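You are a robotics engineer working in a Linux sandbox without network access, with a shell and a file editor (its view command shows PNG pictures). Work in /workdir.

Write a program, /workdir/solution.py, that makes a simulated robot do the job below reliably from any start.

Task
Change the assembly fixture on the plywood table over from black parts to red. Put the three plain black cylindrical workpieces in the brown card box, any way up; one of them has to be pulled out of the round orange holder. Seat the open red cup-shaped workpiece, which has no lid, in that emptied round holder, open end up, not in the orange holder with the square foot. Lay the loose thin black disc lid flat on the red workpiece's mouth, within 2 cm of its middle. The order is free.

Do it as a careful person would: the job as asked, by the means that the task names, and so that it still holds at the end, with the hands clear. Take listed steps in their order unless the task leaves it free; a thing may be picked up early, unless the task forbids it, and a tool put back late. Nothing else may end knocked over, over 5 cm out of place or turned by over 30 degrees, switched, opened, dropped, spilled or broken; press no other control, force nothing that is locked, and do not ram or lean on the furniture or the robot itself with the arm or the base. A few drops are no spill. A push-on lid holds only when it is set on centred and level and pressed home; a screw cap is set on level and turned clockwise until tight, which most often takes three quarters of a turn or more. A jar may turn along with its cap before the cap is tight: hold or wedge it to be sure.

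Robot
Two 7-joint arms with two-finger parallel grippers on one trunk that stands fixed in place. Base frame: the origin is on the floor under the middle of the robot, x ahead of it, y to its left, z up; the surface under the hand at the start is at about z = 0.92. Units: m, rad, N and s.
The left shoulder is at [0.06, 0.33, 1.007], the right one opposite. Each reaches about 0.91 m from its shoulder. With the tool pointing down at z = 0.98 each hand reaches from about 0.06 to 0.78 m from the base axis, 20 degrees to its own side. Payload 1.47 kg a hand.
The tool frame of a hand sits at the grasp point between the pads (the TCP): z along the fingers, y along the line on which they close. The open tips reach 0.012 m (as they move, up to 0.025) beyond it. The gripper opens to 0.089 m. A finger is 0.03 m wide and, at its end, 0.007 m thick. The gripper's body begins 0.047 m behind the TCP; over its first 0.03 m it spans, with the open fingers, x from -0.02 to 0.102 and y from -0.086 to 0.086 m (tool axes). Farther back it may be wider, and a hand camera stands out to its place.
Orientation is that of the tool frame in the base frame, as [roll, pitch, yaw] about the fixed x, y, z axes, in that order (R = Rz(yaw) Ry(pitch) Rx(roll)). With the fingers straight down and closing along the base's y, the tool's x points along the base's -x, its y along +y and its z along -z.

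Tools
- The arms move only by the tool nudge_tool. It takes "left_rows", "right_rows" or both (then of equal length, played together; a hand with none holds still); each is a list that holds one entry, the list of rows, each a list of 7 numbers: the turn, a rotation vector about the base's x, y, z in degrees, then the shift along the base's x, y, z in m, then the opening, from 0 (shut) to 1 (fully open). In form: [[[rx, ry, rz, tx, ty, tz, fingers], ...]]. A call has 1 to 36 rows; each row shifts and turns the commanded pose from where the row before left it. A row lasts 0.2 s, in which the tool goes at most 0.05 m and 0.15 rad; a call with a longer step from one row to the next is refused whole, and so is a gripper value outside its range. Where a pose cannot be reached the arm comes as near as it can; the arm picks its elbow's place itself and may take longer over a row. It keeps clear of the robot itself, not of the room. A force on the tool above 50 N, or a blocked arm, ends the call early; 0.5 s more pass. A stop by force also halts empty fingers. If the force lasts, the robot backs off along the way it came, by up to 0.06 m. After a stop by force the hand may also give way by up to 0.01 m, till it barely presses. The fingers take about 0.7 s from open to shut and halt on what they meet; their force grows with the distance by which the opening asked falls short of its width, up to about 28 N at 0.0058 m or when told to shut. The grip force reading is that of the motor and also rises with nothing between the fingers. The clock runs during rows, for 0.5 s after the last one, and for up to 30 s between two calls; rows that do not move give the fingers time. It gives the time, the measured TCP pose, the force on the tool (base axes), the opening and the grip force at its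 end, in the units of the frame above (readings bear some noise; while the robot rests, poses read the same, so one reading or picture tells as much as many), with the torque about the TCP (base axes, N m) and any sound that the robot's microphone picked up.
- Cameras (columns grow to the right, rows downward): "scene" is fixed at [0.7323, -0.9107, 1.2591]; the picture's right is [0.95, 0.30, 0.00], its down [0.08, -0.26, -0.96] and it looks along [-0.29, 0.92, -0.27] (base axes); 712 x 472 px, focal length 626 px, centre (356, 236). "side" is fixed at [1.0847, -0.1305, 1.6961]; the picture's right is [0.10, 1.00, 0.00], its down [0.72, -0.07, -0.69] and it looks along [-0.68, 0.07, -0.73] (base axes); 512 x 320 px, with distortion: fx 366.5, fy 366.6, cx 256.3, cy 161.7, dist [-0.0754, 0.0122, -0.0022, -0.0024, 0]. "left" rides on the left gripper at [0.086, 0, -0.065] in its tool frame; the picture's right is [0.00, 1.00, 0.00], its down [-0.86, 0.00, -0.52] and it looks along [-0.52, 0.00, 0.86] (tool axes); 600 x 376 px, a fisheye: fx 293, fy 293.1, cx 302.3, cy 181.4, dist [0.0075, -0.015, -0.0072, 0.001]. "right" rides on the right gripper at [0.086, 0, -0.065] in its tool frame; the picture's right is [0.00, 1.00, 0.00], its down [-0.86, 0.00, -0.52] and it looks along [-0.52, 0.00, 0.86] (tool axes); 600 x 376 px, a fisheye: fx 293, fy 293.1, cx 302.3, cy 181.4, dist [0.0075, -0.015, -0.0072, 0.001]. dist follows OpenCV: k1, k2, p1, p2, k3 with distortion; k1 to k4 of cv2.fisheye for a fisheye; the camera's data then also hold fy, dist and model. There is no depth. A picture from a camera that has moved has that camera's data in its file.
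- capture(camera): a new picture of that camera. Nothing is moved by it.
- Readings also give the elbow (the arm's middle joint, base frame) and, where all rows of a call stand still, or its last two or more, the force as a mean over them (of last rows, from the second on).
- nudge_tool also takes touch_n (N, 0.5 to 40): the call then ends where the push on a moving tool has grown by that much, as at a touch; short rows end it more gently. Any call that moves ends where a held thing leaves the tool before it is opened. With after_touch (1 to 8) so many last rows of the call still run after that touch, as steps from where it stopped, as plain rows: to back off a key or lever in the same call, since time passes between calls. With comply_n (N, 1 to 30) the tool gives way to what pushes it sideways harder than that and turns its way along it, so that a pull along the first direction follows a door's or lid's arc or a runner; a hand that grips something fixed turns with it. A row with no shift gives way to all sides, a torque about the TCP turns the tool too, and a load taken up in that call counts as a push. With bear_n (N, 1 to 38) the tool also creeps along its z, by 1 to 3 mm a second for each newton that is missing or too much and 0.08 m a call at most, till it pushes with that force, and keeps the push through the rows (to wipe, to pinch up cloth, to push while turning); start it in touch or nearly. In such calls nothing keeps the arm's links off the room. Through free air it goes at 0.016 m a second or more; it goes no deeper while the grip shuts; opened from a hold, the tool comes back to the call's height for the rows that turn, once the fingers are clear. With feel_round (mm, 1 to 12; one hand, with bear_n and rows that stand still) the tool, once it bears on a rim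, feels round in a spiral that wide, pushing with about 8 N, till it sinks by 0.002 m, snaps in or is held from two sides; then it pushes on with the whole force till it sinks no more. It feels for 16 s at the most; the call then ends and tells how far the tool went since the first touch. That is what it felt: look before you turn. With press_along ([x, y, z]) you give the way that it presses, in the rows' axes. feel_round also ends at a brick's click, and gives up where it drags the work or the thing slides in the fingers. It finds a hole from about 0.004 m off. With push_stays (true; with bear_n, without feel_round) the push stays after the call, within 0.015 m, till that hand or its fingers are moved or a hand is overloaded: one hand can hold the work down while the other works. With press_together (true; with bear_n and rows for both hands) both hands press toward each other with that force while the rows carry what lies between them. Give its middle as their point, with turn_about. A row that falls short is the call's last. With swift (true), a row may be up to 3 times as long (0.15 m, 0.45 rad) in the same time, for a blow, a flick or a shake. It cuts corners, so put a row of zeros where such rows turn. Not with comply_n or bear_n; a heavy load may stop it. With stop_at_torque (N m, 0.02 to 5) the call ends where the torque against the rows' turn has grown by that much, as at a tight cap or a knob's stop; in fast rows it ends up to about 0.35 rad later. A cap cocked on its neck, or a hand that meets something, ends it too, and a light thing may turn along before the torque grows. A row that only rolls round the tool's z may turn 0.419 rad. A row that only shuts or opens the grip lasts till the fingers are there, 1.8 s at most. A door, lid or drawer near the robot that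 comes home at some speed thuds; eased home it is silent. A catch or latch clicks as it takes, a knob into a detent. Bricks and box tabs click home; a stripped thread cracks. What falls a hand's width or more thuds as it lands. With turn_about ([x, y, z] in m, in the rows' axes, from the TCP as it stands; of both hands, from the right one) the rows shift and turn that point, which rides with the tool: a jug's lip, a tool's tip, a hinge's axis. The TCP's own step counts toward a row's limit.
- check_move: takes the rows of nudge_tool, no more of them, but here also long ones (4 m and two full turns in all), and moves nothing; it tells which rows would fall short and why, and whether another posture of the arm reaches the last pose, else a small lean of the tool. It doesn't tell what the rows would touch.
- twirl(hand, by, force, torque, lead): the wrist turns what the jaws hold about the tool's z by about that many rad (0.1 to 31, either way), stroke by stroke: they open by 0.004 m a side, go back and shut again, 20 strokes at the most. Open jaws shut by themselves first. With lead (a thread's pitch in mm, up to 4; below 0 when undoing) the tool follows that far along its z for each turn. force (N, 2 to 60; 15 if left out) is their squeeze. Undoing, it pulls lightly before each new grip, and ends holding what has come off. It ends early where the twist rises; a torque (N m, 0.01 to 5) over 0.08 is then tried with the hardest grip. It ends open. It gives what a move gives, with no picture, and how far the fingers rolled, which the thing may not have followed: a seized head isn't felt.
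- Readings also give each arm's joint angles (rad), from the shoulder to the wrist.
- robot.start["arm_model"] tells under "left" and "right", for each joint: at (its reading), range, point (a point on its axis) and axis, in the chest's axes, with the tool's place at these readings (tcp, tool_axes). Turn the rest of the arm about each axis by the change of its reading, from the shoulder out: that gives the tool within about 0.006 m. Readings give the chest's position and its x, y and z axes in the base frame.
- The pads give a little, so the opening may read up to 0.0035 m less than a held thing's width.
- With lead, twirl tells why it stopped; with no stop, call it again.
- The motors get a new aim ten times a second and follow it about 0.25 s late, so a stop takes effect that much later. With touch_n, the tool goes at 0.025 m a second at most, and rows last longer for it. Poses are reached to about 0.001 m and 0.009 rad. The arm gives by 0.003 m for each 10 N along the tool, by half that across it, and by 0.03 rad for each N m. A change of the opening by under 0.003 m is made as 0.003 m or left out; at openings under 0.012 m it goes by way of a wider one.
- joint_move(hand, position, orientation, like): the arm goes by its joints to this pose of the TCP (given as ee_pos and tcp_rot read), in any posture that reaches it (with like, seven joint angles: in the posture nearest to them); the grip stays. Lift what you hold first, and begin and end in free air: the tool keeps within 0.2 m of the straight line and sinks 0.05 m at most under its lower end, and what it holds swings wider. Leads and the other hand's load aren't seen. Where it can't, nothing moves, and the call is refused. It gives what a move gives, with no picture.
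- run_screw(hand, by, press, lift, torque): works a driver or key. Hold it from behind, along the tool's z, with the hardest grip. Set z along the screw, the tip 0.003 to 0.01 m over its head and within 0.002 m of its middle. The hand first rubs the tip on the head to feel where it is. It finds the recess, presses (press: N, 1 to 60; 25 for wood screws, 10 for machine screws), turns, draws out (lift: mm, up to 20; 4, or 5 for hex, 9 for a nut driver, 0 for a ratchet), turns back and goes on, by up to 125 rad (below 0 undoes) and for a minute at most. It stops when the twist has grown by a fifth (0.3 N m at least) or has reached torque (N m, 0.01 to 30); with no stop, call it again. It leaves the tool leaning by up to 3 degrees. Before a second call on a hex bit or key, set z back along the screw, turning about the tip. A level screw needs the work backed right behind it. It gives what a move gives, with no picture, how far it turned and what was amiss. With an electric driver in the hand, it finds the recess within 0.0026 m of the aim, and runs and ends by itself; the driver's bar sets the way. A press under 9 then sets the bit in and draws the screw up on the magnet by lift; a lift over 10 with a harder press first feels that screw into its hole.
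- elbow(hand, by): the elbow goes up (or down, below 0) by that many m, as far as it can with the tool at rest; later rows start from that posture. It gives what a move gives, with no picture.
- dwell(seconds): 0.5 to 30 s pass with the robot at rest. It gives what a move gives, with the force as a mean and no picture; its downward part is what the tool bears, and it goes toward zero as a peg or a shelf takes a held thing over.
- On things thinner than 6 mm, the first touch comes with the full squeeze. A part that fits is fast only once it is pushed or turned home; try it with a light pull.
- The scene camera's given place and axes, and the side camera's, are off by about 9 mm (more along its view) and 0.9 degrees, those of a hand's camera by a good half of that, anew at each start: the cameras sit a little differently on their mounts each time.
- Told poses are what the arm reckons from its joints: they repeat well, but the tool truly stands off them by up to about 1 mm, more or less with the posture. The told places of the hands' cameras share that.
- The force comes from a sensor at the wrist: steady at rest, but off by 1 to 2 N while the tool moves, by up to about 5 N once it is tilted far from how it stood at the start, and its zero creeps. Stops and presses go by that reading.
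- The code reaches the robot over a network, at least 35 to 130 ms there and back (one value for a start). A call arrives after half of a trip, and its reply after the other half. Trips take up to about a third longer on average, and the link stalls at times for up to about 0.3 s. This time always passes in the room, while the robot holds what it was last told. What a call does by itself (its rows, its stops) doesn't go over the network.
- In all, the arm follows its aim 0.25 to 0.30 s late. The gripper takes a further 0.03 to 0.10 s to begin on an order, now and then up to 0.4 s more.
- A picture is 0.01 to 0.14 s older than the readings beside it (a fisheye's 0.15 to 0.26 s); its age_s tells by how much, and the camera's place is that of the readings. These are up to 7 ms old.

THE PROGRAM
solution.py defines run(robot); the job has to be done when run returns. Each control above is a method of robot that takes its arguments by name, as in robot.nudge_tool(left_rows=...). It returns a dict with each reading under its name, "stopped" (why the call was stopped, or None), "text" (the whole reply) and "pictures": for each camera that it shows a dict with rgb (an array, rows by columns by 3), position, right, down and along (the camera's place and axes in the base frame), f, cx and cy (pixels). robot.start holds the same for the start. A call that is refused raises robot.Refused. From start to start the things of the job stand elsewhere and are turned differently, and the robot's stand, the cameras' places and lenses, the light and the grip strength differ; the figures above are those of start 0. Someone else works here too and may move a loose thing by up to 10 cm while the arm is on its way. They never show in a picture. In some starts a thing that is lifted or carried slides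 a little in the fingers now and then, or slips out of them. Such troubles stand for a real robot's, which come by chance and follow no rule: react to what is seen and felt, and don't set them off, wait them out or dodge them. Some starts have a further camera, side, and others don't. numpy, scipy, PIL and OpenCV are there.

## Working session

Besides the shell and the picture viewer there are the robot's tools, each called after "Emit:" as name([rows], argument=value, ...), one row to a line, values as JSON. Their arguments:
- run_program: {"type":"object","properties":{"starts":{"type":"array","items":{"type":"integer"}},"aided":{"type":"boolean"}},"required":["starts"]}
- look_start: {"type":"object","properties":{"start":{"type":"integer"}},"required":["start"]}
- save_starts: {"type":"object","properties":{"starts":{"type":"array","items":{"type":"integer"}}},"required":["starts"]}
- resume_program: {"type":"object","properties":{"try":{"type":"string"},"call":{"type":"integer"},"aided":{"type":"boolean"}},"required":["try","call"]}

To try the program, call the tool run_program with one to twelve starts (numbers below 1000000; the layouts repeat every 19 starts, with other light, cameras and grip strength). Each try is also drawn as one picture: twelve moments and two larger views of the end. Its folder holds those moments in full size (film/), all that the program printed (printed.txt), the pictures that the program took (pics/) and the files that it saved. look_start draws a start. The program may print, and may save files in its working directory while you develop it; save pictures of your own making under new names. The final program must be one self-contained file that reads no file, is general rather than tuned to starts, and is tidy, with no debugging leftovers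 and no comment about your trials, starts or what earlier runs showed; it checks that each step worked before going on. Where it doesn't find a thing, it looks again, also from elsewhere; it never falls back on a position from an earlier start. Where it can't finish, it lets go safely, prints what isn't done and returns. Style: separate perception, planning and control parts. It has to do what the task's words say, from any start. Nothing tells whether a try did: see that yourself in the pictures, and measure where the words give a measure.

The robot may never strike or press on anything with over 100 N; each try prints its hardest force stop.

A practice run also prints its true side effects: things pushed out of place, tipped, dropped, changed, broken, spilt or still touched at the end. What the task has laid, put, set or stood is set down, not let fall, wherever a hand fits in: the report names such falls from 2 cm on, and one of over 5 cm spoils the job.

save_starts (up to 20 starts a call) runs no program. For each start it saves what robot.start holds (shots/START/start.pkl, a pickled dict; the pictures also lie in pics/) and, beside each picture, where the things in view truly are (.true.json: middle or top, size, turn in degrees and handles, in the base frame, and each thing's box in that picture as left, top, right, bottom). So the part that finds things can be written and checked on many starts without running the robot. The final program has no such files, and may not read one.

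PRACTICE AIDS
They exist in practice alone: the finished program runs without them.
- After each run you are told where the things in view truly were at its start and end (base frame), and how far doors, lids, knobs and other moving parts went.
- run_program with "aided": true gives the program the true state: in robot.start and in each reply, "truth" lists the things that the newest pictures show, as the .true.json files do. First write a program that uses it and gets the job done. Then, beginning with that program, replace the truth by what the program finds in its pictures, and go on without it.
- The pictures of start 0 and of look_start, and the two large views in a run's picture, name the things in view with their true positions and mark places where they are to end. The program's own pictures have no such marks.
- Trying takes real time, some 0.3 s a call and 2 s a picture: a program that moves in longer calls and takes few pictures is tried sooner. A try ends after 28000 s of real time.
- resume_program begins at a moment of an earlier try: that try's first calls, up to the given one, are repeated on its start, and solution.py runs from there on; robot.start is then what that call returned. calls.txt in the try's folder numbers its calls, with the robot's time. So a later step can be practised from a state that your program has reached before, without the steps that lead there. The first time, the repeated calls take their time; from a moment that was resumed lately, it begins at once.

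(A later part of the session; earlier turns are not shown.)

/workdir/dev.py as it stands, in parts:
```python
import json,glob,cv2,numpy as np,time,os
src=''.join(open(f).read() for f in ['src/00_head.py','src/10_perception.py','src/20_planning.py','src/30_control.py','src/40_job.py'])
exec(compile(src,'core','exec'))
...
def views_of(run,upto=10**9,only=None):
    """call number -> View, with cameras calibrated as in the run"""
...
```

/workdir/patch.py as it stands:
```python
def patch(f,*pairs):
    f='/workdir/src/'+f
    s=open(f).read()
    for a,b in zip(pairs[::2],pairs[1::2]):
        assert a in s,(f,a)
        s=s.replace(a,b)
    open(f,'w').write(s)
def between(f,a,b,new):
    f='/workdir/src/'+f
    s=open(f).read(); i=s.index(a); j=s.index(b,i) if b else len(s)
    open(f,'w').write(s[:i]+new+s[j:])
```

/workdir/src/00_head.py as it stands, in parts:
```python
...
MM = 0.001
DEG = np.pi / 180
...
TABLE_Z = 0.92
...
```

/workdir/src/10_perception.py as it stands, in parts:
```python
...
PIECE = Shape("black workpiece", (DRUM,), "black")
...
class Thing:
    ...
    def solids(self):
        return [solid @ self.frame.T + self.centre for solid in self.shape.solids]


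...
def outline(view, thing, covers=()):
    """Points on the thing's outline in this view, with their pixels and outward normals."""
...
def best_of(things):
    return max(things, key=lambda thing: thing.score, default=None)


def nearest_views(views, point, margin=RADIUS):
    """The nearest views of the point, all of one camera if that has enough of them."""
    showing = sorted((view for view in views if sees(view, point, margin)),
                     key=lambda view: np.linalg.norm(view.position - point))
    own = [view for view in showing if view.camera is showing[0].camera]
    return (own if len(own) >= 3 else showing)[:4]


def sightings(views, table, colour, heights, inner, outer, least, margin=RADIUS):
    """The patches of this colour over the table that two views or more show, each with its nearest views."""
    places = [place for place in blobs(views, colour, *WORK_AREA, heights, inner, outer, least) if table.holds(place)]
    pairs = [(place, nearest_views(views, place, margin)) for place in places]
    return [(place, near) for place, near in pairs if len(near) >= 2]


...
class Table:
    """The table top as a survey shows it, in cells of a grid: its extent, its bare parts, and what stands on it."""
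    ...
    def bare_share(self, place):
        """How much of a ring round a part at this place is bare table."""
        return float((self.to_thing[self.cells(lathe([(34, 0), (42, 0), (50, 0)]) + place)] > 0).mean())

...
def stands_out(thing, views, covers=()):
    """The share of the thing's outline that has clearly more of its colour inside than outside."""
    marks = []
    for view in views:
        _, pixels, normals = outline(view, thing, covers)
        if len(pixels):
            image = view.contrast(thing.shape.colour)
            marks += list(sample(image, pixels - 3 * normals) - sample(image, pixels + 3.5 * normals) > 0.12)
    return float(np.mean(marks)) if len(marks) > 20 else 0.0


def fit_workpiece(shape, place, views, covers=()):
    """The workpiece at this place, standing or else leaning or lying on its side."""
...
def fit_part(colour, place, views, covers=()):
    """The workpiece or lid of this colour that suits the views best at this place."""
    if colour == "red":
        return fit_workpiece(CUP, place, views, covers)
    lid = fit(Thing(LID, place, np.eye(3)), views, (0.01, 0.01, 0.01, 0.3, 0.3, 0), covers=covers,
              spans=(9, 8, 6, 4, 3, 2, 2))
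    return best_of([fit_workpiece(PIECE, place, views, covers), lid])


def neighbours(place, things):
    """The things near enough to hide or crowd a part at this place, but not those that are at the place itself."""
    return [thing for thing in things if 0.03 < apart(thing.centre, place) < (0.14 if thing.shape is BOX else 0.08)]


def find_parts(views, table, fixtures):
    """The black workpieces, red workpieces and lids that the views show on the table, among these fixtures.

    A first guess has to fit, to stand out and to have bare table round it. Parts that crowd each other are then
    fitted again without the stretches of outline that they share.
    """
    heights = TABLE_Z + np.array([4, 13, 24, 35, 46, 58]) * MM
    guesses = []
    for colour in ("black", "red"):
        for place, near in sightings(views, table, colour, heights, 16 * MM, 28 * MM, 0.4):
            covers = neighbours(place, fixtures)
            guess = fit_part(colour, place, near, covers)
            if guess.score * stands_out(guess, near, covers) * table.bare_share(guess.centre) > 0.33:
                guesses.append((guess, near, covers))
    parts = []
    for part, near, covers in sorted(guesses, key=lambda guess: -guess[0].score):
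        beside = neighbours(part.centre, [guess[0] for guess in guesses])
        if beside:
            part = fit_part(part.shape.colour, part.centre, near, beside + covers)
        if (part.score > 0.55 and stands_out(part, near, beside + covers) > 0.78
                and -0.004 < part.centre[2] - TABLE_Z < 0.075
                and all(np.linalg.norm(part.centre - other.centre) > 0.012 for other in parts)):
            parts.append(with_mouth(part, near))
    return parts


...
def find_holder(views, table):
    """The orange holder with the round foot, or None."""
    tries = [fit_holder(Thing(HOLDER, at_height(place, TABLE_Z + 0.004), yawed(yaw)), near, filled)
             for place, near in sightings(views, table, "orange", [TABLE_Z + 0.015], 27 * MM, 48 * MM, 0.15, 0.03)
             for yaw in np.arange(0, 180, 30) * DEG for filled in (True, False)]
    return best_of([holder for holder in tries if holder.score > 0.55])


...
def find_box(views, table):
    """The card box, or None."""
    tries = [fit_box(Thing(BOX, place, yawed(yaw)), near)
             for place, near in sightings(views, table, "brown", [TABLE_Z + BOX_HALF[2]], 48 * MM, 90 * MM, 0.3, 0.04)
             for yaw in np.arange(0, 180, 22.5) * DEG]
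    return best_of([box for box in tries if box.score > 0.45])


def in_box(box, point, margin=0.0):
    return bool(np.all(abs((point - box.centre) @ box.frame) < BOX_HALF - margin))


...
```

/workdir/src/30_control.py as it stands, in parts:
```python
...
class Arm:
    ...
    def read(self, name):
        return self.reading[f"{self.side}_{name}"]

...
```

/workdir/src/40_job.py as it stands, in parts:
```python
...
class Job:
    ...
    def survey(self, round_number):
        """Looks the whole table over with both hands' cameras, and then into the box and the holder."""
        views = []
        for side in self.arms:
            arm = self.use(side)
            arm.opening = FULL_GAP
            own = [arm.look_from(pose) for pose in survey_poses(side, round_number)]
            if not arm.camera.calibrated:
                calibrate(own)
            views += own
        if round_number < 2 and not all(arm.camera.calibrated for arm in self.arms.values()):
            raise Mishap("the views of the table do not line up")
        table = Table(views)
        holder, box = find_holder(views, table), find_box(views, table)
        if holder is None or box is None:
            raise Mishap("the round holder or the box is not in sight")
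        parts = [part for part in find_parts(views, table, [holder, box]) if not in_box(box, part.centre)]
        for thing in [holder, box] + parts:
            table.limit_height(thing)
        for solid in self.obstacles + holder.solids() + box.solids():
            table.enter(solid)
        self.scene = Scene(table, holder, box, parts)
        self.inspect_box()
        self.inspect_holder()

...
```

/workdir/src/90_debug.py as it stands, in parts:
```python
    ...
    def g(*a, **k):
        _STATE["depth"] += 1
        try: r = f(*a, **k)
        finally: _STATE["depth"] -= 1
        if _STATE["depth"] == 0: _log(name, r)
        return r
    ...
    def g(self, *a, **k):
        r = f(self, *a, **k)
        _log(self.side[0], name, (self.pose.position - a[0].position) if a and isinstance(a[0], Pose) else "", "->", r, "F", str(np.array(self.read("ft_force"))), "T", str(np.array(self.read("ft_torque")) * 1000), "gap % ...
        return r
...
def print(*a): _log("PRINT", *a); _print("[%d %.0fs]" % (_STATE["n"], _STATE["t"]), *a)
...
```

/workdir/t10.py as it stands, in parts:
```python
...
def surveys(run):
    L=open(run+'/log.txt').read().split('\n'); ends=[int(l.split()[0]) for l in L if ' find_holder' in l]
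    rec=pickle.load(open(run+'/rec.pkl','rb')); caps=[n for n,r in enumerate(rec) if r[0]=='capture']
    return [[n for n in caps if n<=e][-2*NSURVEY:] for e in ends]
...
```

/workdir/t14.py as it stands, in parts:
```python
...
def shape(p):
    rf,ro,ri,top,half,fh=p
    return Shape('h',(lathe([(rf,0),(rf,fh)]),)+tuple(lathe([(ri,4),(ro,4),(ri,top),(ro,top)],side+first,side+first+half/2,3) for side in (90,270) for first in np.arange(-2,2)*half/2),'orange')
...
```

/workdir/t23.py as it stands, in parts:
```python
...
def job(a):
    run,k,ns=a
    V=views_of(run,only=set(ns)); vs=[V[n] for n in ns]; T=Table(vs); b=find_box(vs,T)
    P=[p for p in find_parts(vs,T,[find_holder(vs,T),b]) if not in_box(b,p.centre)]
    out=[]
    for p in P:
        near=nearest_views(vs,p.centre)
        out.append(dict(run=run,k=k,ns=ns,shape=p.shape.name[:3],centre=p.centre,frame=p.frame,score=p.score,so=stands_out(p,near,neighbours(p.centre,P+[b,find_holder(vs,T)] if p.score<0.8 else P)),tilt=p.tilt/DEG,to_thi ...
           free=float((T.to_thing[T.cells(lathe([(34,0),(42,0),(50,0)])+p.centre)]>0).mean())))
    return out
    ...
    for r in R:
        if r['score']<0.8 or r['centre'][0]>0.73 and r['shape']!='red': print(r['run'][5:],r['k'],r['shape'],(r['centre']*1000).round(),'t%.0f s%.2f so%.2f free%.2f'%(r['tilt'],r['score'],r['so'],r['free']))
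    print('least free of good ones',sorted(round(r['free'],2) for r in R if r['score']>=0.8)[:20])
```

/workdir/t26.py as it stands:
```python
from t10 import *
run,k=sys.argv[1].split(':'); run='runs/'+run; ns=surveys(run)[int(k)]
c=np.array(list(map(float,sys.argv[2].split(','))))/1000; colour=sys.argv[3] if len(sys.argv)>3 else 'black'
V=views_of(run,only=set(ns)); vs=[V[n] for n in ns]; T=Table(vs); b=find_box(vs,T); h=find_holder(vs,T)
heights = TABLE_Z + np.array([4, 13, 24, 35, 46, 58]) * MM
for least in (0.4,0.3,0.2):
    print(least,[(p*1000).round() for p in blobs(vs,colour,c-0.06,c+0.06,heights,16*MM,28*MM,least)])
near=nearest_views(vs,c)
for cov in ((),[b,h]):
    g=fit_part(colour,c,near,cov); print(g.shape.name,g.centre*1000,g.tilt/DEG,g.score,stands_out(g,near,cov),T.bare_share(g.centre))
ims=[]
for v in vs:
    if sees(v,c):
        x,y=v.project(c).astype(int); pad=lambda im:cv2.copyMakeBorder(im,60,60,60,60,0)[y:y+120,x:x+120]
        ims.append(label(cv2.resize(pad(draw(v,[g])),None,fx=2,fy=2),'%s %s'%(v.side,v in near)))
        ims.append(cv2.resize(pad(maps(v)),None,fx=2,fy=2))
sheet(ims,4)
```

```bash
cd /workdir && cat > t27.py <<'E'
from t10 import *
for a in sys.argv[1:]:
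    run,k=a.split(':'); run='runs/'+run; ns=surveys(run)[int(k)]
    V=views_of(run,only=set(ns)); vs=[V[n] for n in ns]; T=Table(vs); b=find_box(vs,T); h=find_holder(vs,T)
    heights = TABLE_Z + np.array([4, 13, 24, 35, 46, 58]) * MM
    print(a)
    for place,near in sightings(vs,T,'black',heights,16*MM,28*MM,0.3):
        if place[0]>0.68: continue
        cov=neighbours(place,[b,h]); g=fit_part('black',place,near,cov); w=fit_workpiece(PIECE,place,near,cov)
        print(' ',(place*1000).round(),g.shape.name[:3],(g.centre*1000).round(),'t%.0f s%.2f so%.2f bare%.2f'%(g.tilt/DEG,g.score,stands_out(g,near,cov),T.bare_share(g.centre)),'| as piece',(w.centre*1000).round(),'%.2f'%w.score,len(near))
E
python3 t27.py 016_start0:0 016_start6:8 016_start6:3 016_start6:6;  python3 t26.py 016_start0:0 449,110,933
```

```text
016_start0:0
  [ 584. -195.  955.] lid [ 582. -197.  955.] t16 s0.87 so1.00 bare0.96 | as piece [ 582. -197.  941.] 0.40 4
  [447. 107. 924.] lid [447. 109. 936.] t4 s0.58 so0.69 bare0.82 | as piece [450. 109. 933.] 0.56 4
  [426. 148. 944.] bla [425. 144. 933.] t0 s0.85 so0.85 bare0.81 | as piece [425. 144. 933.] 0.85 4
  [ 643. -375.  966.] bla [ 644. -378.  968.] t2 s0.81 so1.00 bare0.59 | as piece [ 644. -378.  968.] 0.81 4
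  [531. 358. 924.] bla [532. 359. 926.] t17 s0.32 so0.54 bare0.79 | as piece [532. 359. 926.] 0.32 4
  [ 250. -437.  924.] lid [ 249. -438.  927.] t8 s0.26 so0.42 bare0.42 | as piece [ 242. -441.  933.] 0.25 2
  [ 300. -346.  978.] bla [ 300. -344.  991.] t2 s0.25 so0.39 bare0.90 | as piece [ 300. -344.  991.] 0.25 4
  [ 568. -407.  944.] bla [ 568. -405.  940.] t90 s1.00 so0.00 bare0.48 | as piece [ 568. -405.  940.] 1.00 4
  [ 355. -231.  924.] bla [ 357. -238.  939.] t90 s0.42 so0.47 bare0.65 | as piece [ 357. -238.  939.] 0.42 4
  [355. 470. 924.] bla [359. 471. 940.] t90 s0.31 so0.25 bare0.43 | as piece [359. 471. 940.] 0.31 2
  [597. 548. 944.] bla [602. 545. 945.] t39 s0.59 so0.54 bare0.59 | as piece [602. 545. 945.] 0.59 2
  [ 289. -437.  966.] lid [ 285. -441.  962.] t9 s0.27 so0.42 bare0.72 | as piece [ 280. -440.  970.] 0.26 2
  [593. 523. 966.] bla [595. 520. 966.] t43 s0.48 so0.45 bare0.86 | as piece [595. 520. 966.] 0.48 2
  [383. 434. 966.] bla [372. 434. 962.] t19 s0.29 so0.40 bare0.51 | as piece [372. 434. 962.] 0.29 2
  [ 300. -252.  978.] lid [ 300. -248.  983.] t16 s0.17 so0.22 bare0.43 | as piece [ 312. -246.  946.] 0.15 4
  [ 250. -359.  924.] bla [ 247. -361.  936.] t90 s0.32 so0.31 bare0.42 | as piece [ 247. -361.  936.] 0.32 2
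  [362. 326. 933.] lid [354. 327. 924.] t7 s0.21 so0.31 bare0.38 | as piece [352. 327. 934.] 0.19 4
  [ 250. -387.  924.] lid [ 252. -385.  922.] t28 s0.34 so0.46 bare0.45 | as piece [ 250. -394.  940.] 0.29 2
  [531. 390. 978.] lid [532. 391. 992.] t7 s0.17 so0.29 bare0.70 | as piece [529. 378. 932.] 0.08 4
  [ 250. -254.  933.] bla [ 241. -247.  932.] t0 s0.17 so0.23 bare0.15 | as piece [ 241. -247.  932.] 0.17 2
  [437. 534. 955.] lid [436. 532. 955.] t28 s0.47 so0.59 bare0.61 | as piece [432. 524. 941.] 0.24 2
  [ 380. -238.  966.] bla [ 358. -238.  941.] t90 s0.39 so0.46 bare0.66 | as piece [ 358. -238.  941.] 0.39 4
  [ 380. -195.  966.] bla [ 374. -196.  967.] t18 s0.20 so0.27 bare0.54 | as piece [ 374. -196.  967.] 0.20 3
  [ 357. -133.  924.] lid [ 370. -129.  924.] t56 s0.47 so0.49 bare0.49 | as piece [ 360. -133.  942.] 0.23 4
  [389. 402. 978.] lid [388. 397. 983.] t17 s0.24 so0.24 bare0.63 | as piece [381. 401. 975.] 0.23 2
  [495. 539. 955.] lid [501. 539. 947.] t27 s0.66 so0.57 bare0.65 | as piece [496. 552. 951.] 0.37 2
  [357.  61. 924.] lid [351.  60. 920.] t2 s0.15 so0.28 bare0.34 | as piece [352.  60. 934.] 0.14 4
  [362. 406. 933.] bla [352. 405. 934.] t0 s0.22 so0.33 bare0.36 | as piece [352. 405. 934.] 0.22 2
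  [ 380. -103.  966.] bla [ 369. -103.  961.] t17 s0.16 so0.22 bare0.49 | as piece [ 369. -103.  961.] 0.16 4
  [357. -69. 924.] bla [357. -66. 939.] t90 s0.26 so0.31 bare0.41 | as piece [357. -66. 939.] 0.26 4
  [ 357. -179.  924.] lid [ 358. -182.  913.] t43 s0.39 so0.48 bare0.41 | as piece [ 351. -180.  933.] 0.18 3
  [362.  93. 933.] bla [356.  92. 934.] t90 s0.22 so0.22 bare0.41 | as piece [356.  92. 934.] 0.22 4
  [357. -19. 924.] lid [366. -23. 918.] t59 s0.48 so0.48 bare0.49 | as piece [350. -21. 932.] 0.13 3
  [357.   9. 924.] lid [367.  12. 917.] t64 s0.39 so0.49 bare0.49 | as piece [352.  12. 933.] 0.08 4
  [357. 178. 924.] bla [352. 174. 933.] t0 s0.21 so0.28 bare0.36 | as piece [352. 174. 933.] 0.21 3
  [387.  77. 978.] bla [375.  82. 971.] t2 s0.18 so0.23 bare0.54 | as piece [375.  82. 971.] 0.18 4
016_start6:8
  [ 655. -188.  933.] lid [ 654. -191.  929.] t16 s0.95 so0.97 bare0.86 | as piece [ 654. -191.  937.] 0.37 4
  [ 577. -236.  944.] lid [ 576. -239.  942.] t4 s0.88 so0.81 bare0.65 | as piece [ 576. -239.  932.] 0.83 4
  [533. 409. 924.] lid [532. 409. 919.] t6 s0.31 so0.52 bare0.78 | as piece [534. 411. 931.] 0.26 4
  [ 611. -332.  955.] bla [ 611. -328.  936.] t0 s0.35 so0.16 bare0.20 | as piece [ 611. -328.  936.] 0.35 4
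  [ 593. -289.  955.] bla [ 593. -288.  936.] t0 s0.42 so0.17 bare0.02 | as piece [ 593. -288.  936.] 0.42 4
  [552. 619. 924.] bla [546. 622. 932.] t18 s0.48 so0.60 bare0.39 | as piece [546. 622. 932.] 0.48 2
  [ 357. -177.  924.] bla [ 354. -178.  920.] t51 s0.43 so0.45 bare0.59 | as piece [ 354. -178.  920.] 0.43 3
  [ 312. -353.  978.] lid [ 323. -352.  990.] t12 s0.21 so0.39 bare1.00 | as piece [ 313. -346.  989.] 0.19 4
  [ 250. -375.  924.] bla [ 243. -369.  933.] t0 s0.31 so0.36 bare0.36 | as piece [ 243. -369.  933.] 0.31 2
  [ 284. -353.  955.] lid [ 281. -362.  956.] t5 s0.24 so0.33 bare0.66 | as piece [ 276. -364.  960.] 0.24 3
  [ 312. -261.  978.] lid [ 306. -263.  977.] t21 s0.19 so0.25 bare0.91 | as piece [ 306. -273.  979.] 0.18 3
  [540. 434. 978.] lid [ 544.  434. 1005.] t13 s0.29 so0.34 bare0.70 | as piece [537. 420. 932.] 0.22 4
  [ 399. -156.  978.] lid [ 399. -159.  977.] t6 s0.26 so0.38 bare0.76 | as piece [ 389. -155.  979.] 0.14 2
  [ 643. -323.  966.] bla [ 643. -323.  932.] t0 s0.00 so0.00 bare0.56 | as piece [ 643. -323.  932.] 0.00 4
  [ 399. -110.  978.] bla [ 392. -112.  971.] t49 s0.33 so0.31 bare0.68 | as piece [ 392. -112.  971.] 0.33 3
  [ 284. -277.  955.] bla [ 287. -283.  970.] t2 s0.21 so0.29 bare0.71 | as piece [ 287. -283.  970.] 0.21 3
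  [401. 258. 978.] lid [407. 254. 985.] t16 s0.30 so0.43 bare0.86 | as piece [404. 265. 932.] 0.05 4
  [ 357. -113.  924.] bla [ 365. -104.  937.] t58 s0.48 so0.34 bare0.47 | as piece [ 365. -104.  937.] 0.48 4
  [401. 395. 978.] lid [398. 389. 974.] t15 s0.32 so0.49 bare0.73 | as piece [389. 392. 977.] 0.28 2
  [357.  20. 924.] bla [354.  22. 927.] t37 s0.29 so0.40 bare0.37 | as piece [354.  22. 927.] 0.29 4
  [364. 422. 933.] bla [371. 419. 940.] t52 s0.48 so0.47 bare0.49 | as piece [371. 419. 940.] 0.48 2
  [364. 463. 933.] lid [361. 454. 931.] t9 s0.36 so0.39 bare0.43 | as piece [361. 466. 931.] 0.35 2
  [357. -17. 924.] bla [354. -14. 926.] t37 s0.29 so0.35 bare0.37 | as piece [354. -14. 926.] 0.29 4
  [396.  25. 978.] bla [390.  27. 971.] t48 s0.34 so0.45 bare0.67 | as piece [390.  27. 971.] 0.34 4
  [401. 121. 978.] lid [402. 124. 979.] t16 s0.38 so0.46 bare0.80 | as piece [394. 125. 932.] 0.10 2
  [383. 447. 955.] lid [376. 442. 948.] t10 s0.39 so0.48 bare0.54 | as piece [376. 442. 934.] 0.20 2
  [396. -39. 978.] lid [395. -41. 977.] t12 s0.21 so0.29 bare0.67 | as piece [405. -38. 933.] 0.06 4
  [357. -46. 924.] bla [357. -43. 930.] t38 s0.33 so0.34 bare0.41 | as piece [357. -43. 930.] 0.33 4
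  [357. 111. 924.] bla [350. 107. 921.] t34 s0.28 so0.38 bare0.34 | as piece [350. 107. 921.] 0.28 4
  [357. 157. 924.] bla [358. 155. 928.] t43 s0.45 so0.45 bare0.42 | as piece [358. 155. 928.] 0.45 3
  [387.  -3. 966.] bla [384.  -5. 963.] t46 s0.32 so0.39 bare0.60 | as piece [384.  -5. 963.] 0.32 4
  [401. 333. 978.] lid [400. 336. 976.] t15 s0.29 so0.48 bare0.76 | as piece [401. 336. 986.] 0.14 3
  [371. -69. 944.] bla [367. -63. 942.] t42 s0.34 so0.36 bare0.49 | as piece [367. -63. 942.] 0.34 4
  [380.  86. 955.] bla [379.  85. 955.] t58 s0.28 so0.38 bare0.59 | as piece [379.  85. 955.] 0.28 4
  [371.  61. 944.] bla [368.  64. 944.] t41 s0.33 so0.49 bare0.49 | as piece [368.  64. 944.] 0.33 4
016_start6:3
  [ 584. -145.  955.] lid [ 583. -145.  955.] t18 s0.97 so1.00 bare0.90 | as piece [ 584. -147.  941.] 0.42 4
  [ 577. -236.  944.] bla [ 577. -240.  933.] t0 s0.89 so0.77 bare0.65 | as piece [ 577. -240.  933.] 0.89 4
  [529. 409. 924.] lid [532. 408. 920.] t2 s0.30 so0.53 bare0.77 | as piece [526. 406. 931.] 0.26 4
  [ 250. -428.  924.] lid [ 252. -432.  921.] t25 s0.36 so0.47 bare0.43 | as piece [ 243. -431.  933.] 0.23 2
  [ 595. -289.  966.] bla [ 593. -289.  937.] t0 s0.44 so0.21 bare0.03 | as piece [ 593. -289.  937.] 0.44 4
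  [ 609. -334.  955.] bla [ 610. -329.  937.] t0 s0.46 so0.24 bare0.21 | as piece [ 610. -329.  937.] 0.46 4
  [ 250. -247.  924.] lid [ 252. -242.  923.] t24 s0.37 so0.48 bare0.41 | as piece [ 250. -243.  939.] 0.31 2
  [ 355. -177.  924.] bla [ 350. -181.  928.] t14 s0.33 so0.43 bare0.59 | as piece [ 350. -181.  928.] 0.33 3
  [ 250. -366.  924.] lid [ 253. -365.  933.] t4 s0.30 so0.38 bare0.44 | as piece [ 242. -361.  933.] 0.27 2
  [373. 470. 955.] lid [372. 463. 956.] t8 s0.32 so0.46 bare0.50 | as piece [360. 473. 941.] 0.24 2
  [ 300. -343.  978.] bla [ 303. -338.  992.] t1 s0.16 so0.31 bare0.90 | as piece [ 303. -338.  992.] 0.16 4
  [ 300. -252.  978.] lid [ 299. -258.  970.] t21 s0.26 so0.32 bare0.87 | as piece [ 294. -253.  983.] 0.10 3
  [ 303. -433.  978.] lid [ 303. -433.  973.] t21 s0.25 so0.43 bare0.91 | as piece [ 294. -433.  983.] 0.18 2
  [ 645. -327.  955.] bla [ 645. -327.  932.] t0 s1.00 so1.00 bare0.59 | as piece [ 645. -327.  932.] 1.00 4
  [389. 452. 978.] bla [384. 453. 974.] t40 s0.39 so0.45 bare0.61 | as piece [384. 453. 974.] 0.39 2
  [357. 276. 924.] bla [353. 268. 933.] t0 s0.21 so0.35 bare0.39 | as piece [353. 268. 933.] 0.21 4
  [ 383. -156.  966.] lid [ 377. -161.  966.] t14 s0.19 so0.25 bare0.60 | as piece [ 372. -159.  960.] 0.16 3
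  [362. 379. 933.] bla [353. 381. 933.] t0 s0.27 so0.35 bare0.37 | as piece [353. 381. 933.] 0.27 2
  [ 357. -126.  924.] lid [ 369. -125.  920.] t60 s0.49 so0.49 bare0.49 | as piece [ 359. -123.  941.] 0.26 4
  [383. 393. 966.] bla [375. 393. 965.] t23 s0.23 so0.35 bare0.54 | as piece [375. 393. 965.] 0.23 2
  [ 362. -101.  933.] lid [ 373. -100.  927.] t60 s0.49 so0.48 bare0.54 | as piece [ 359. -101.  941.] 0.24 4
  [362.  47. 933.] bla [352.  47. 932.] t0 s0.21 so0.32 bare0.36 | as piece [352.  47. 932.] 0.21 3
  [369. 429. 944.] bla [353. 438. 934.] t0 s0.25 so0.40 bare0.37 | as piece [353. 438. 934.] 0.25 2
  [362.   2. 933.] lid [371.  -2. 925.] t60 s0.50 so0.48 bare0.54 | as piece [359.   3. 941.] 0.18 4
  [362. -44. 933.] lid [374. -50. 930.] t59 s0.47 so0.50 bare0.54 | as piece [352. -49. 934.] 0.14 4
  [380. -71. 966.] lid [386. -71. 949.] t62 s0.49 so0.49 bare0.59 | as piece [374. -68. 969.] 0.19 4
  [357. 123. 924.] lid [355. 121. 919.] t20 s0.21 so0.31 bare0.37 | as piece [352. 118. 932.] 0.18 4
  [389. 361. 978.] bla [383. 365. 976.] t30 s0.32 so0.42 bare0.60 | as piece [383. 365. 976.] 0.32 2
  [380.  75. 966.] bla [373.  71. 961.] t25 s0.28 so0.41 bare0.54 | as piece [373.  71. 961.] 0.28 3
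016_start6:6
  [ 655. -188.  933.] lid [ 654. -192.  930.] t17 s0.95 so0.95 bare0.85 | as piece [ 654. -189.  919.] 0.71 4
  [ 577. -236.  944.] bla [ 577. -239.  933.] t0 s0.92 so0.77 bare0.65 | as piece [ 577. -239.  933.] 0.92 4
  [529. 409. 924.] lid [532. 408. 920.] t3 s0.31 so0.52 bare0.78 | as piece [527. 406. 932.] 0.26 4
  [ 250. -428.  924.] lid [ 250. -432.  922.] t19 s0.31 so0.45 bare0.41 | as piece [ 243. -431.  933.] 0.23 2
  [ 595. -289.  966.] bla [ 593. -289.  937.] t0 s0.44 so0.21 bare0.02 | as piece [ 593. -289.  937.] 0.44 4
  [ 609. -334.  955.] bla [ 610. -329.  937.] t0 s0.46 so0.25 bare0.22 | as piece [ 610. -329.  937.] 0.46 4
  [ 250. -247.  924.] lid [ 252. -242.  921.] t28 s0.39 so0.50 bare0.41 | as piece [ 243. -242.  933.] 0.23 2
  [ 355. -177.  924.] bla [ 350. -180.  928.] t15 s0.33 so0.43 bare0.59 | as piece [ 350. -180.  928.] 0.33 3
  [ 250. -366.  924.] lid [ 254. -365.  934.] t4 s0.29 so0.37 bare0.45 | as piece [ 243. -361.  933.] 0.24 2
  [ 300. -343.  978.] bla [ 301. -338.  991.] t5 s0.18 so0.31 bare0.89 | as piece [ 301. -338.  991.] 0.18 4
  [ 300. -254.  978.] lid [ 299. -258.  970.] t20 s0.24 so0.31 bare0.88 | as piece [ 300. -260.  988.] 0.21 3
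  [383. 459. 966.] bla [375. 459. 962.] t37 s0.42 so0.49 bare0.52 | as piece [375. 459. 962.] 0.42 2
  [ 303. -435.  978.] lid [ 302. -437.  969.] t26 s0.27 so0.49 bare0.89 | as piece [ 293. -434.  982.] 0.18 2
  [ 643. -325.  966.] bla [ 643. -325.  932.] t0 s0.00 so0.00 bare0.58 | as piece [ 643. -325.  932.] 0.00 4
  [357. 271. 924.] bla [352. 268. 933.] t0 s0.25 so0.32 bare0.38 | as piece [352. 268. 933.] 0.25 4
  [ 389. -154.  978.] bla [ 380. -154.  974.] t20 s0.19 so0.25 bare0.59 | as piece [ 380. -154.  974.] 0.19 3
  [362. 379. 933.] lid [365. 385. 932.] t26 s0.28 so0.33 bare0.47 | as piece [352. 382. 933.] 0.25 2
  [ 357. -122.  924.] lid [ 370. -122.  922.] t59 s0.49 so0.49 bare0.49 | as piece [ 360. -122.  941.] 0.25 4
  [383. 397. 966.] bla [361. 401. 942.] t90 s0.26 so0.32 bare0.44 | as piece [361. 401. 942.] 0.26 2
  [369. -99. 944.] lid [377. -94. 934.] t60 s0.50 so0.49 bare0.55 | as piece [ 360. -101.  941.] 0.23 4
  [369. 418. 944.] bla [361. 429. 942.] t90 s0.23 so0.32 bare0.44 | as piece [361. 429. 942.] 0.23 2
  [362.  43. 933.] bla [352.  48. 932.] t0 s0.21 so0.32 bare0.36 | as piece [352.  48. 932.] 0.21 3
  [362.  -3. 933.] lid [370.  -5. 924.] t58 s0.40 so0.49 bare0.49 | as piece [352.   1. 934.] 0.11 4
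  [380. -71. 966.] lid [386. -68. 951.] t60 s0.44 so0.49 bare0.59 | as piece [374. -67. 969.] 0.20 4
  [357. 237. 924.] lid [360. 245. 913.] t43 s0.35 so0.45 bare0.42 | as piece [353. 243. 933.] 0.24 4
  [389. 361. 978.] bla [387. 363. 981.] t32 s0.33 so0.43 bare0.65 | as piece [387. 363. 981.] 0.33 2
  [380.  77. 966.] lid [375.  76. 967.] t9 s0.15 so0.26 bare0.54 | as piece [373.  77. 968.] 0.14 4
  [ 250. -316.  924.] lid [ 245. -319.  927.] t13 s0.33 so0.46 bare0.37 | as piece [ 243. -319.  934.] 0.27 2
0.4 [array([446., 107., 924.]), array([426., 144., 944.]), array([389.,  80., 978.]), array([389., 146., 978.])]
0.3 [array([446., 107., 924.]), array([426., 144., 944.]), array([389.,  80., 978.]), array([389., 146., 978.])]
0.2 [array([446., 107., 924.]), array([426., 144., 944.]), array([389.,  80., 978.]), array([389., 146., 978.])]
lid [447.43 109.14 937.6 ] 4.526747333871279 0.5830388692579506 0.7304964539007093 0.8292682926829268
lid [447.43 109.14 937.6 ] 4.526747333871279 0.5830388692579506 0.7304964539007093 0.8292682926829268
```

View /workdir/my/m.png

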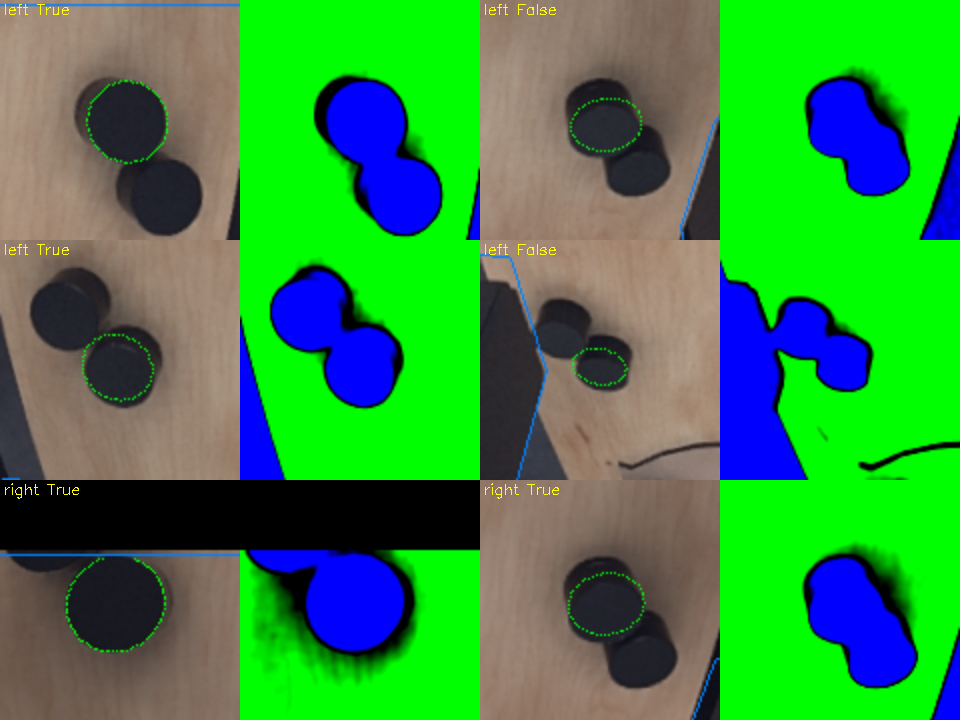

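```bash
cd /workdir && python3 - <<'E'
exec(open('patch.py').read())
patch('10_perception.py',
'''    own = [view for view in showing if view.camera is showing[0].camera]
    return (own if len(own) >= 3 else showing)[:4]
''','''    groups = ([view for view in showing if view.camera is nearest.camera] for nearest in showing)
    return next((own for own in groups if len(own) >= 3), showing)[:4]
''','''all of one camera if that has enough of them''','''all of one camera if one has enough of them''',
'''    return best_of([fit_workpiece(PIECE, place, views, covers), lid])
''','''    piece = fit_workpiece(PIECE, place, views, covers)
    sunk = np.vstack(piece.solids())[:, 2].min() < TABLE_Z - 5 * MM
    return lid if sunk or lid.score > piece.score + 0.08 else piece
''',
'''    """The share of the thing's outline that has clearly more of its colour inside than outside."""
    marks = []
    for view in views:
''','''    """The share of the thing's outline with clearly more of its colour inside than outside; 0 if most is hidden."""
    marks, whole = [], 0
    for view in views:
        whole += len(outline(view, thing)[1])
''','''if len(marks) > 20 else 0.0''','''if len(marks) > max(20, 0.3 * whole) else 0.0''',
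'''stands_out(part, near, beside + covers) > 0.78''','''stands_out(part, near, beside + covers) > 0.7''')
patch('40_job.py','''if not in_box(box, part.centre)]''','''if not in_box(box, part.centre, -0.012)]''')
E
sed -i 's/not in_box(b,p.centre)/not in_box(b,p.centre,-0.012)/' t23.py; sed -i "s/        if r\['score'\]<0.8 or/        if r['score']<0.75 or r['so']<0.8 or/" t23.py; time timeout 570 python3 t23.py '009*' '010*' '011*' '016*'; grep -n "covers\|refit(" src/40_job.py
```

```text
244
009_10:0=bblr 009_5:0=bbblr 009_5:1=lr 009_6:0=bblr 009_7:0=bbblr 009_8:0=bbblr 009_9:0=bblr 009_9:1=l 010_10:0=bblr 010_10:1=lr 010_11:0=bblr 010_12:0=bblr 010_13:0=bblr 010_13:1=bbblr 010_14:0=bbblr 010_14:1=bl 010_14:2=b 010_14:3=bl 010_14:4=bll 010_15:0=bblr 010_15:1=lr 010_16:0=bblr 010_16:1=bblr 010_17:0=bbblr 010_17:1=bbblr 010_18:0=bblr 010_18:1=bblr 010_9:0=bblr 010_9:1=bblr 011_19:0=bblr 011_20:0=bbblr 011_21:0=bbblr 011_22:0=bblr 011_32:0=bblr 011_33:0=bbblr 011_33:1=blr 011_35:0=bbblr 011_35:1=lr 011_36:0=bbblr 011_36:1=bblr 016_0:0=bblr 016_0:1=blr 016_0:2=bl 016_0:3=lr 016_0:4=lr 016_0:5=l 016_1:0=bbblr 016_1:1=blr 016_1:2=lr 016_1:3=lr 016_1:4=l 016_2:0=bbblr 016_2:1=blr 016_2:2=lr 016_2:3=l 016_4:0=bbblr 016_4:1=bblr 016_4:2=bblr 016_4:3=lr 016_4:4=l 016_5:0=bblr 016_5:1=bbblr 016_5:2=lr 016_6:0=bbblr 016_6:1=bblr 016_6:2=bblr 016_6:3=blr 016_6:4=blr 016_6:5=bl 016_6:6=bl 016_6:7=bl 016_6:8=bl
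009_start5 0 bla [ 697. -168.  943.] t0 s0.64 so0.71 free0.96
009_start7 0 bla [ 699. -170.  941.] t0 s0.58 so0.81 free0.96
009_start8 0 bla [ 697. -167.  942.] t0 s0.64 so0.73 free0.95
010_start13 1 bla [ 624. -437.  931.] t0 s0.71 so1.00 free1.00
010_start14 0 bla [ 698. -168.  942.] t0 s0.62 so0.74 free0.96
010_start14 1 lid [ 698. -166.  961.] t5 s0.73 so0.82 free0.86
010_start14 3 lid [ 697. -165.  963.] t6 s0.73 so0.82 free0.93
010_start14 4 lid [ 699. -166.  961.] t5 s0.73 so0.82 free0.89
010_start14 4 lid [ 690. -164.  973.] t5 s0.55 so0.88 free0.84
010_start17 0 bla [ 696. -168.  942.] t0 s0.59 so0.76 free0.94
010_start18 1 bla [499. -57. 946.] t90 s0.61 so0.99 free0.93
011_start20 0 bla [ 645. -168.  944.] t0 s0.70 so0.77 free1.00
011_start21 0 bla [ 695. -168.  942.] t0 s0.62 so0.73 free0.95
011_start33 0 bla [ 698. -169.  941.] t0 s0.58 so0.72 free0.95
011_start35 0 bla [ 645. -168.  944.] t0 s0.61 so0.74 free1.00
011_start36 0 bla [ 695. -169.  944.] t5 s0.63 so0.78 free0.93
016_start0 1 red [ 566. -303.  939.] t90 s0.74 so1.00 free0.59
016_start1 0 bla [ 646. -168.  944.] t0 s0.64 so0.71 free1.00
016_start2 0 bla [ 698. -168.  941.] t0 s0.57 so0.81 free0.97
016_start4 0 bla [ 696. -217.  941.] t0 s0.60 so0.75 free0.98
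016_start5 1 bla [ 767. -326.  932.] t0 s0.92 so1.00 free0.87
016_start6 0 bla [ 699. -167.  942.] t0 s0.64 so0.82 free0.95
016_start6 1 bla [ 577. -239.  933.] t0 s0.90 so0.75 free0.67
016_start6 2 bla [ 576. -239.  932.] t0 s0.90 so0.75 free0.65
016_start6 3 bla [ 577. -240.  933.] t0 s0.89 so0.63 free0.65
016_start6 4 bla [ 577. -239.  933.] t0 s0.91 so0.75 free0.67
016_start6 5 bla [ 576. -239.  932.] t0 s0.92 so0.73 free0.65
016_start6 6 bla [ 577. -239.  933.] t0 s0.92 so0.64 free0.65
016_start6 7 bla [ 577. -239.  933.] t0 s0.92 so0.75 free0.66
016_start6 8 bla [ 576. -239.  932.] t0 s0.83 so0.73 free0.65
least free of good ones [0.54, 0.65, 0.65, 0.65, 0.65, 0.65, 0.66, 0.67, 0.67, 0.74, 0.76, 0.76, 0.78, 0.79, 0.8, 0.8, 0.8, 0.8, 0.8, 0.8]
78:    def check_box(self, view, covers=()):
80:        box = fit_box(self.scene.box, [view], covers, spans=(10, 8, 6, 5))
81:        if box.score < (0.3 if covers else 0.4) or apart(box.centre, self.scene.box.centre) > 0.008:
95:            lid = refit(seated(LID, scene.holder), views)
100:    def track_holder(self, views, covers=()):
102:        holder = fit_holder(scene.holder, views, bool(scene.in_holder), covers)
114:    def measure(self, part, grip, covers):
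119:        seen = refit(part, views, covers)
135:    def take(self, part, grip, covers, clearance=0.024):
142:        seen = refit(part, [arm.look()], covers)
real	5m38.941s
user	10m44.257s
sys	0m23.990s
```

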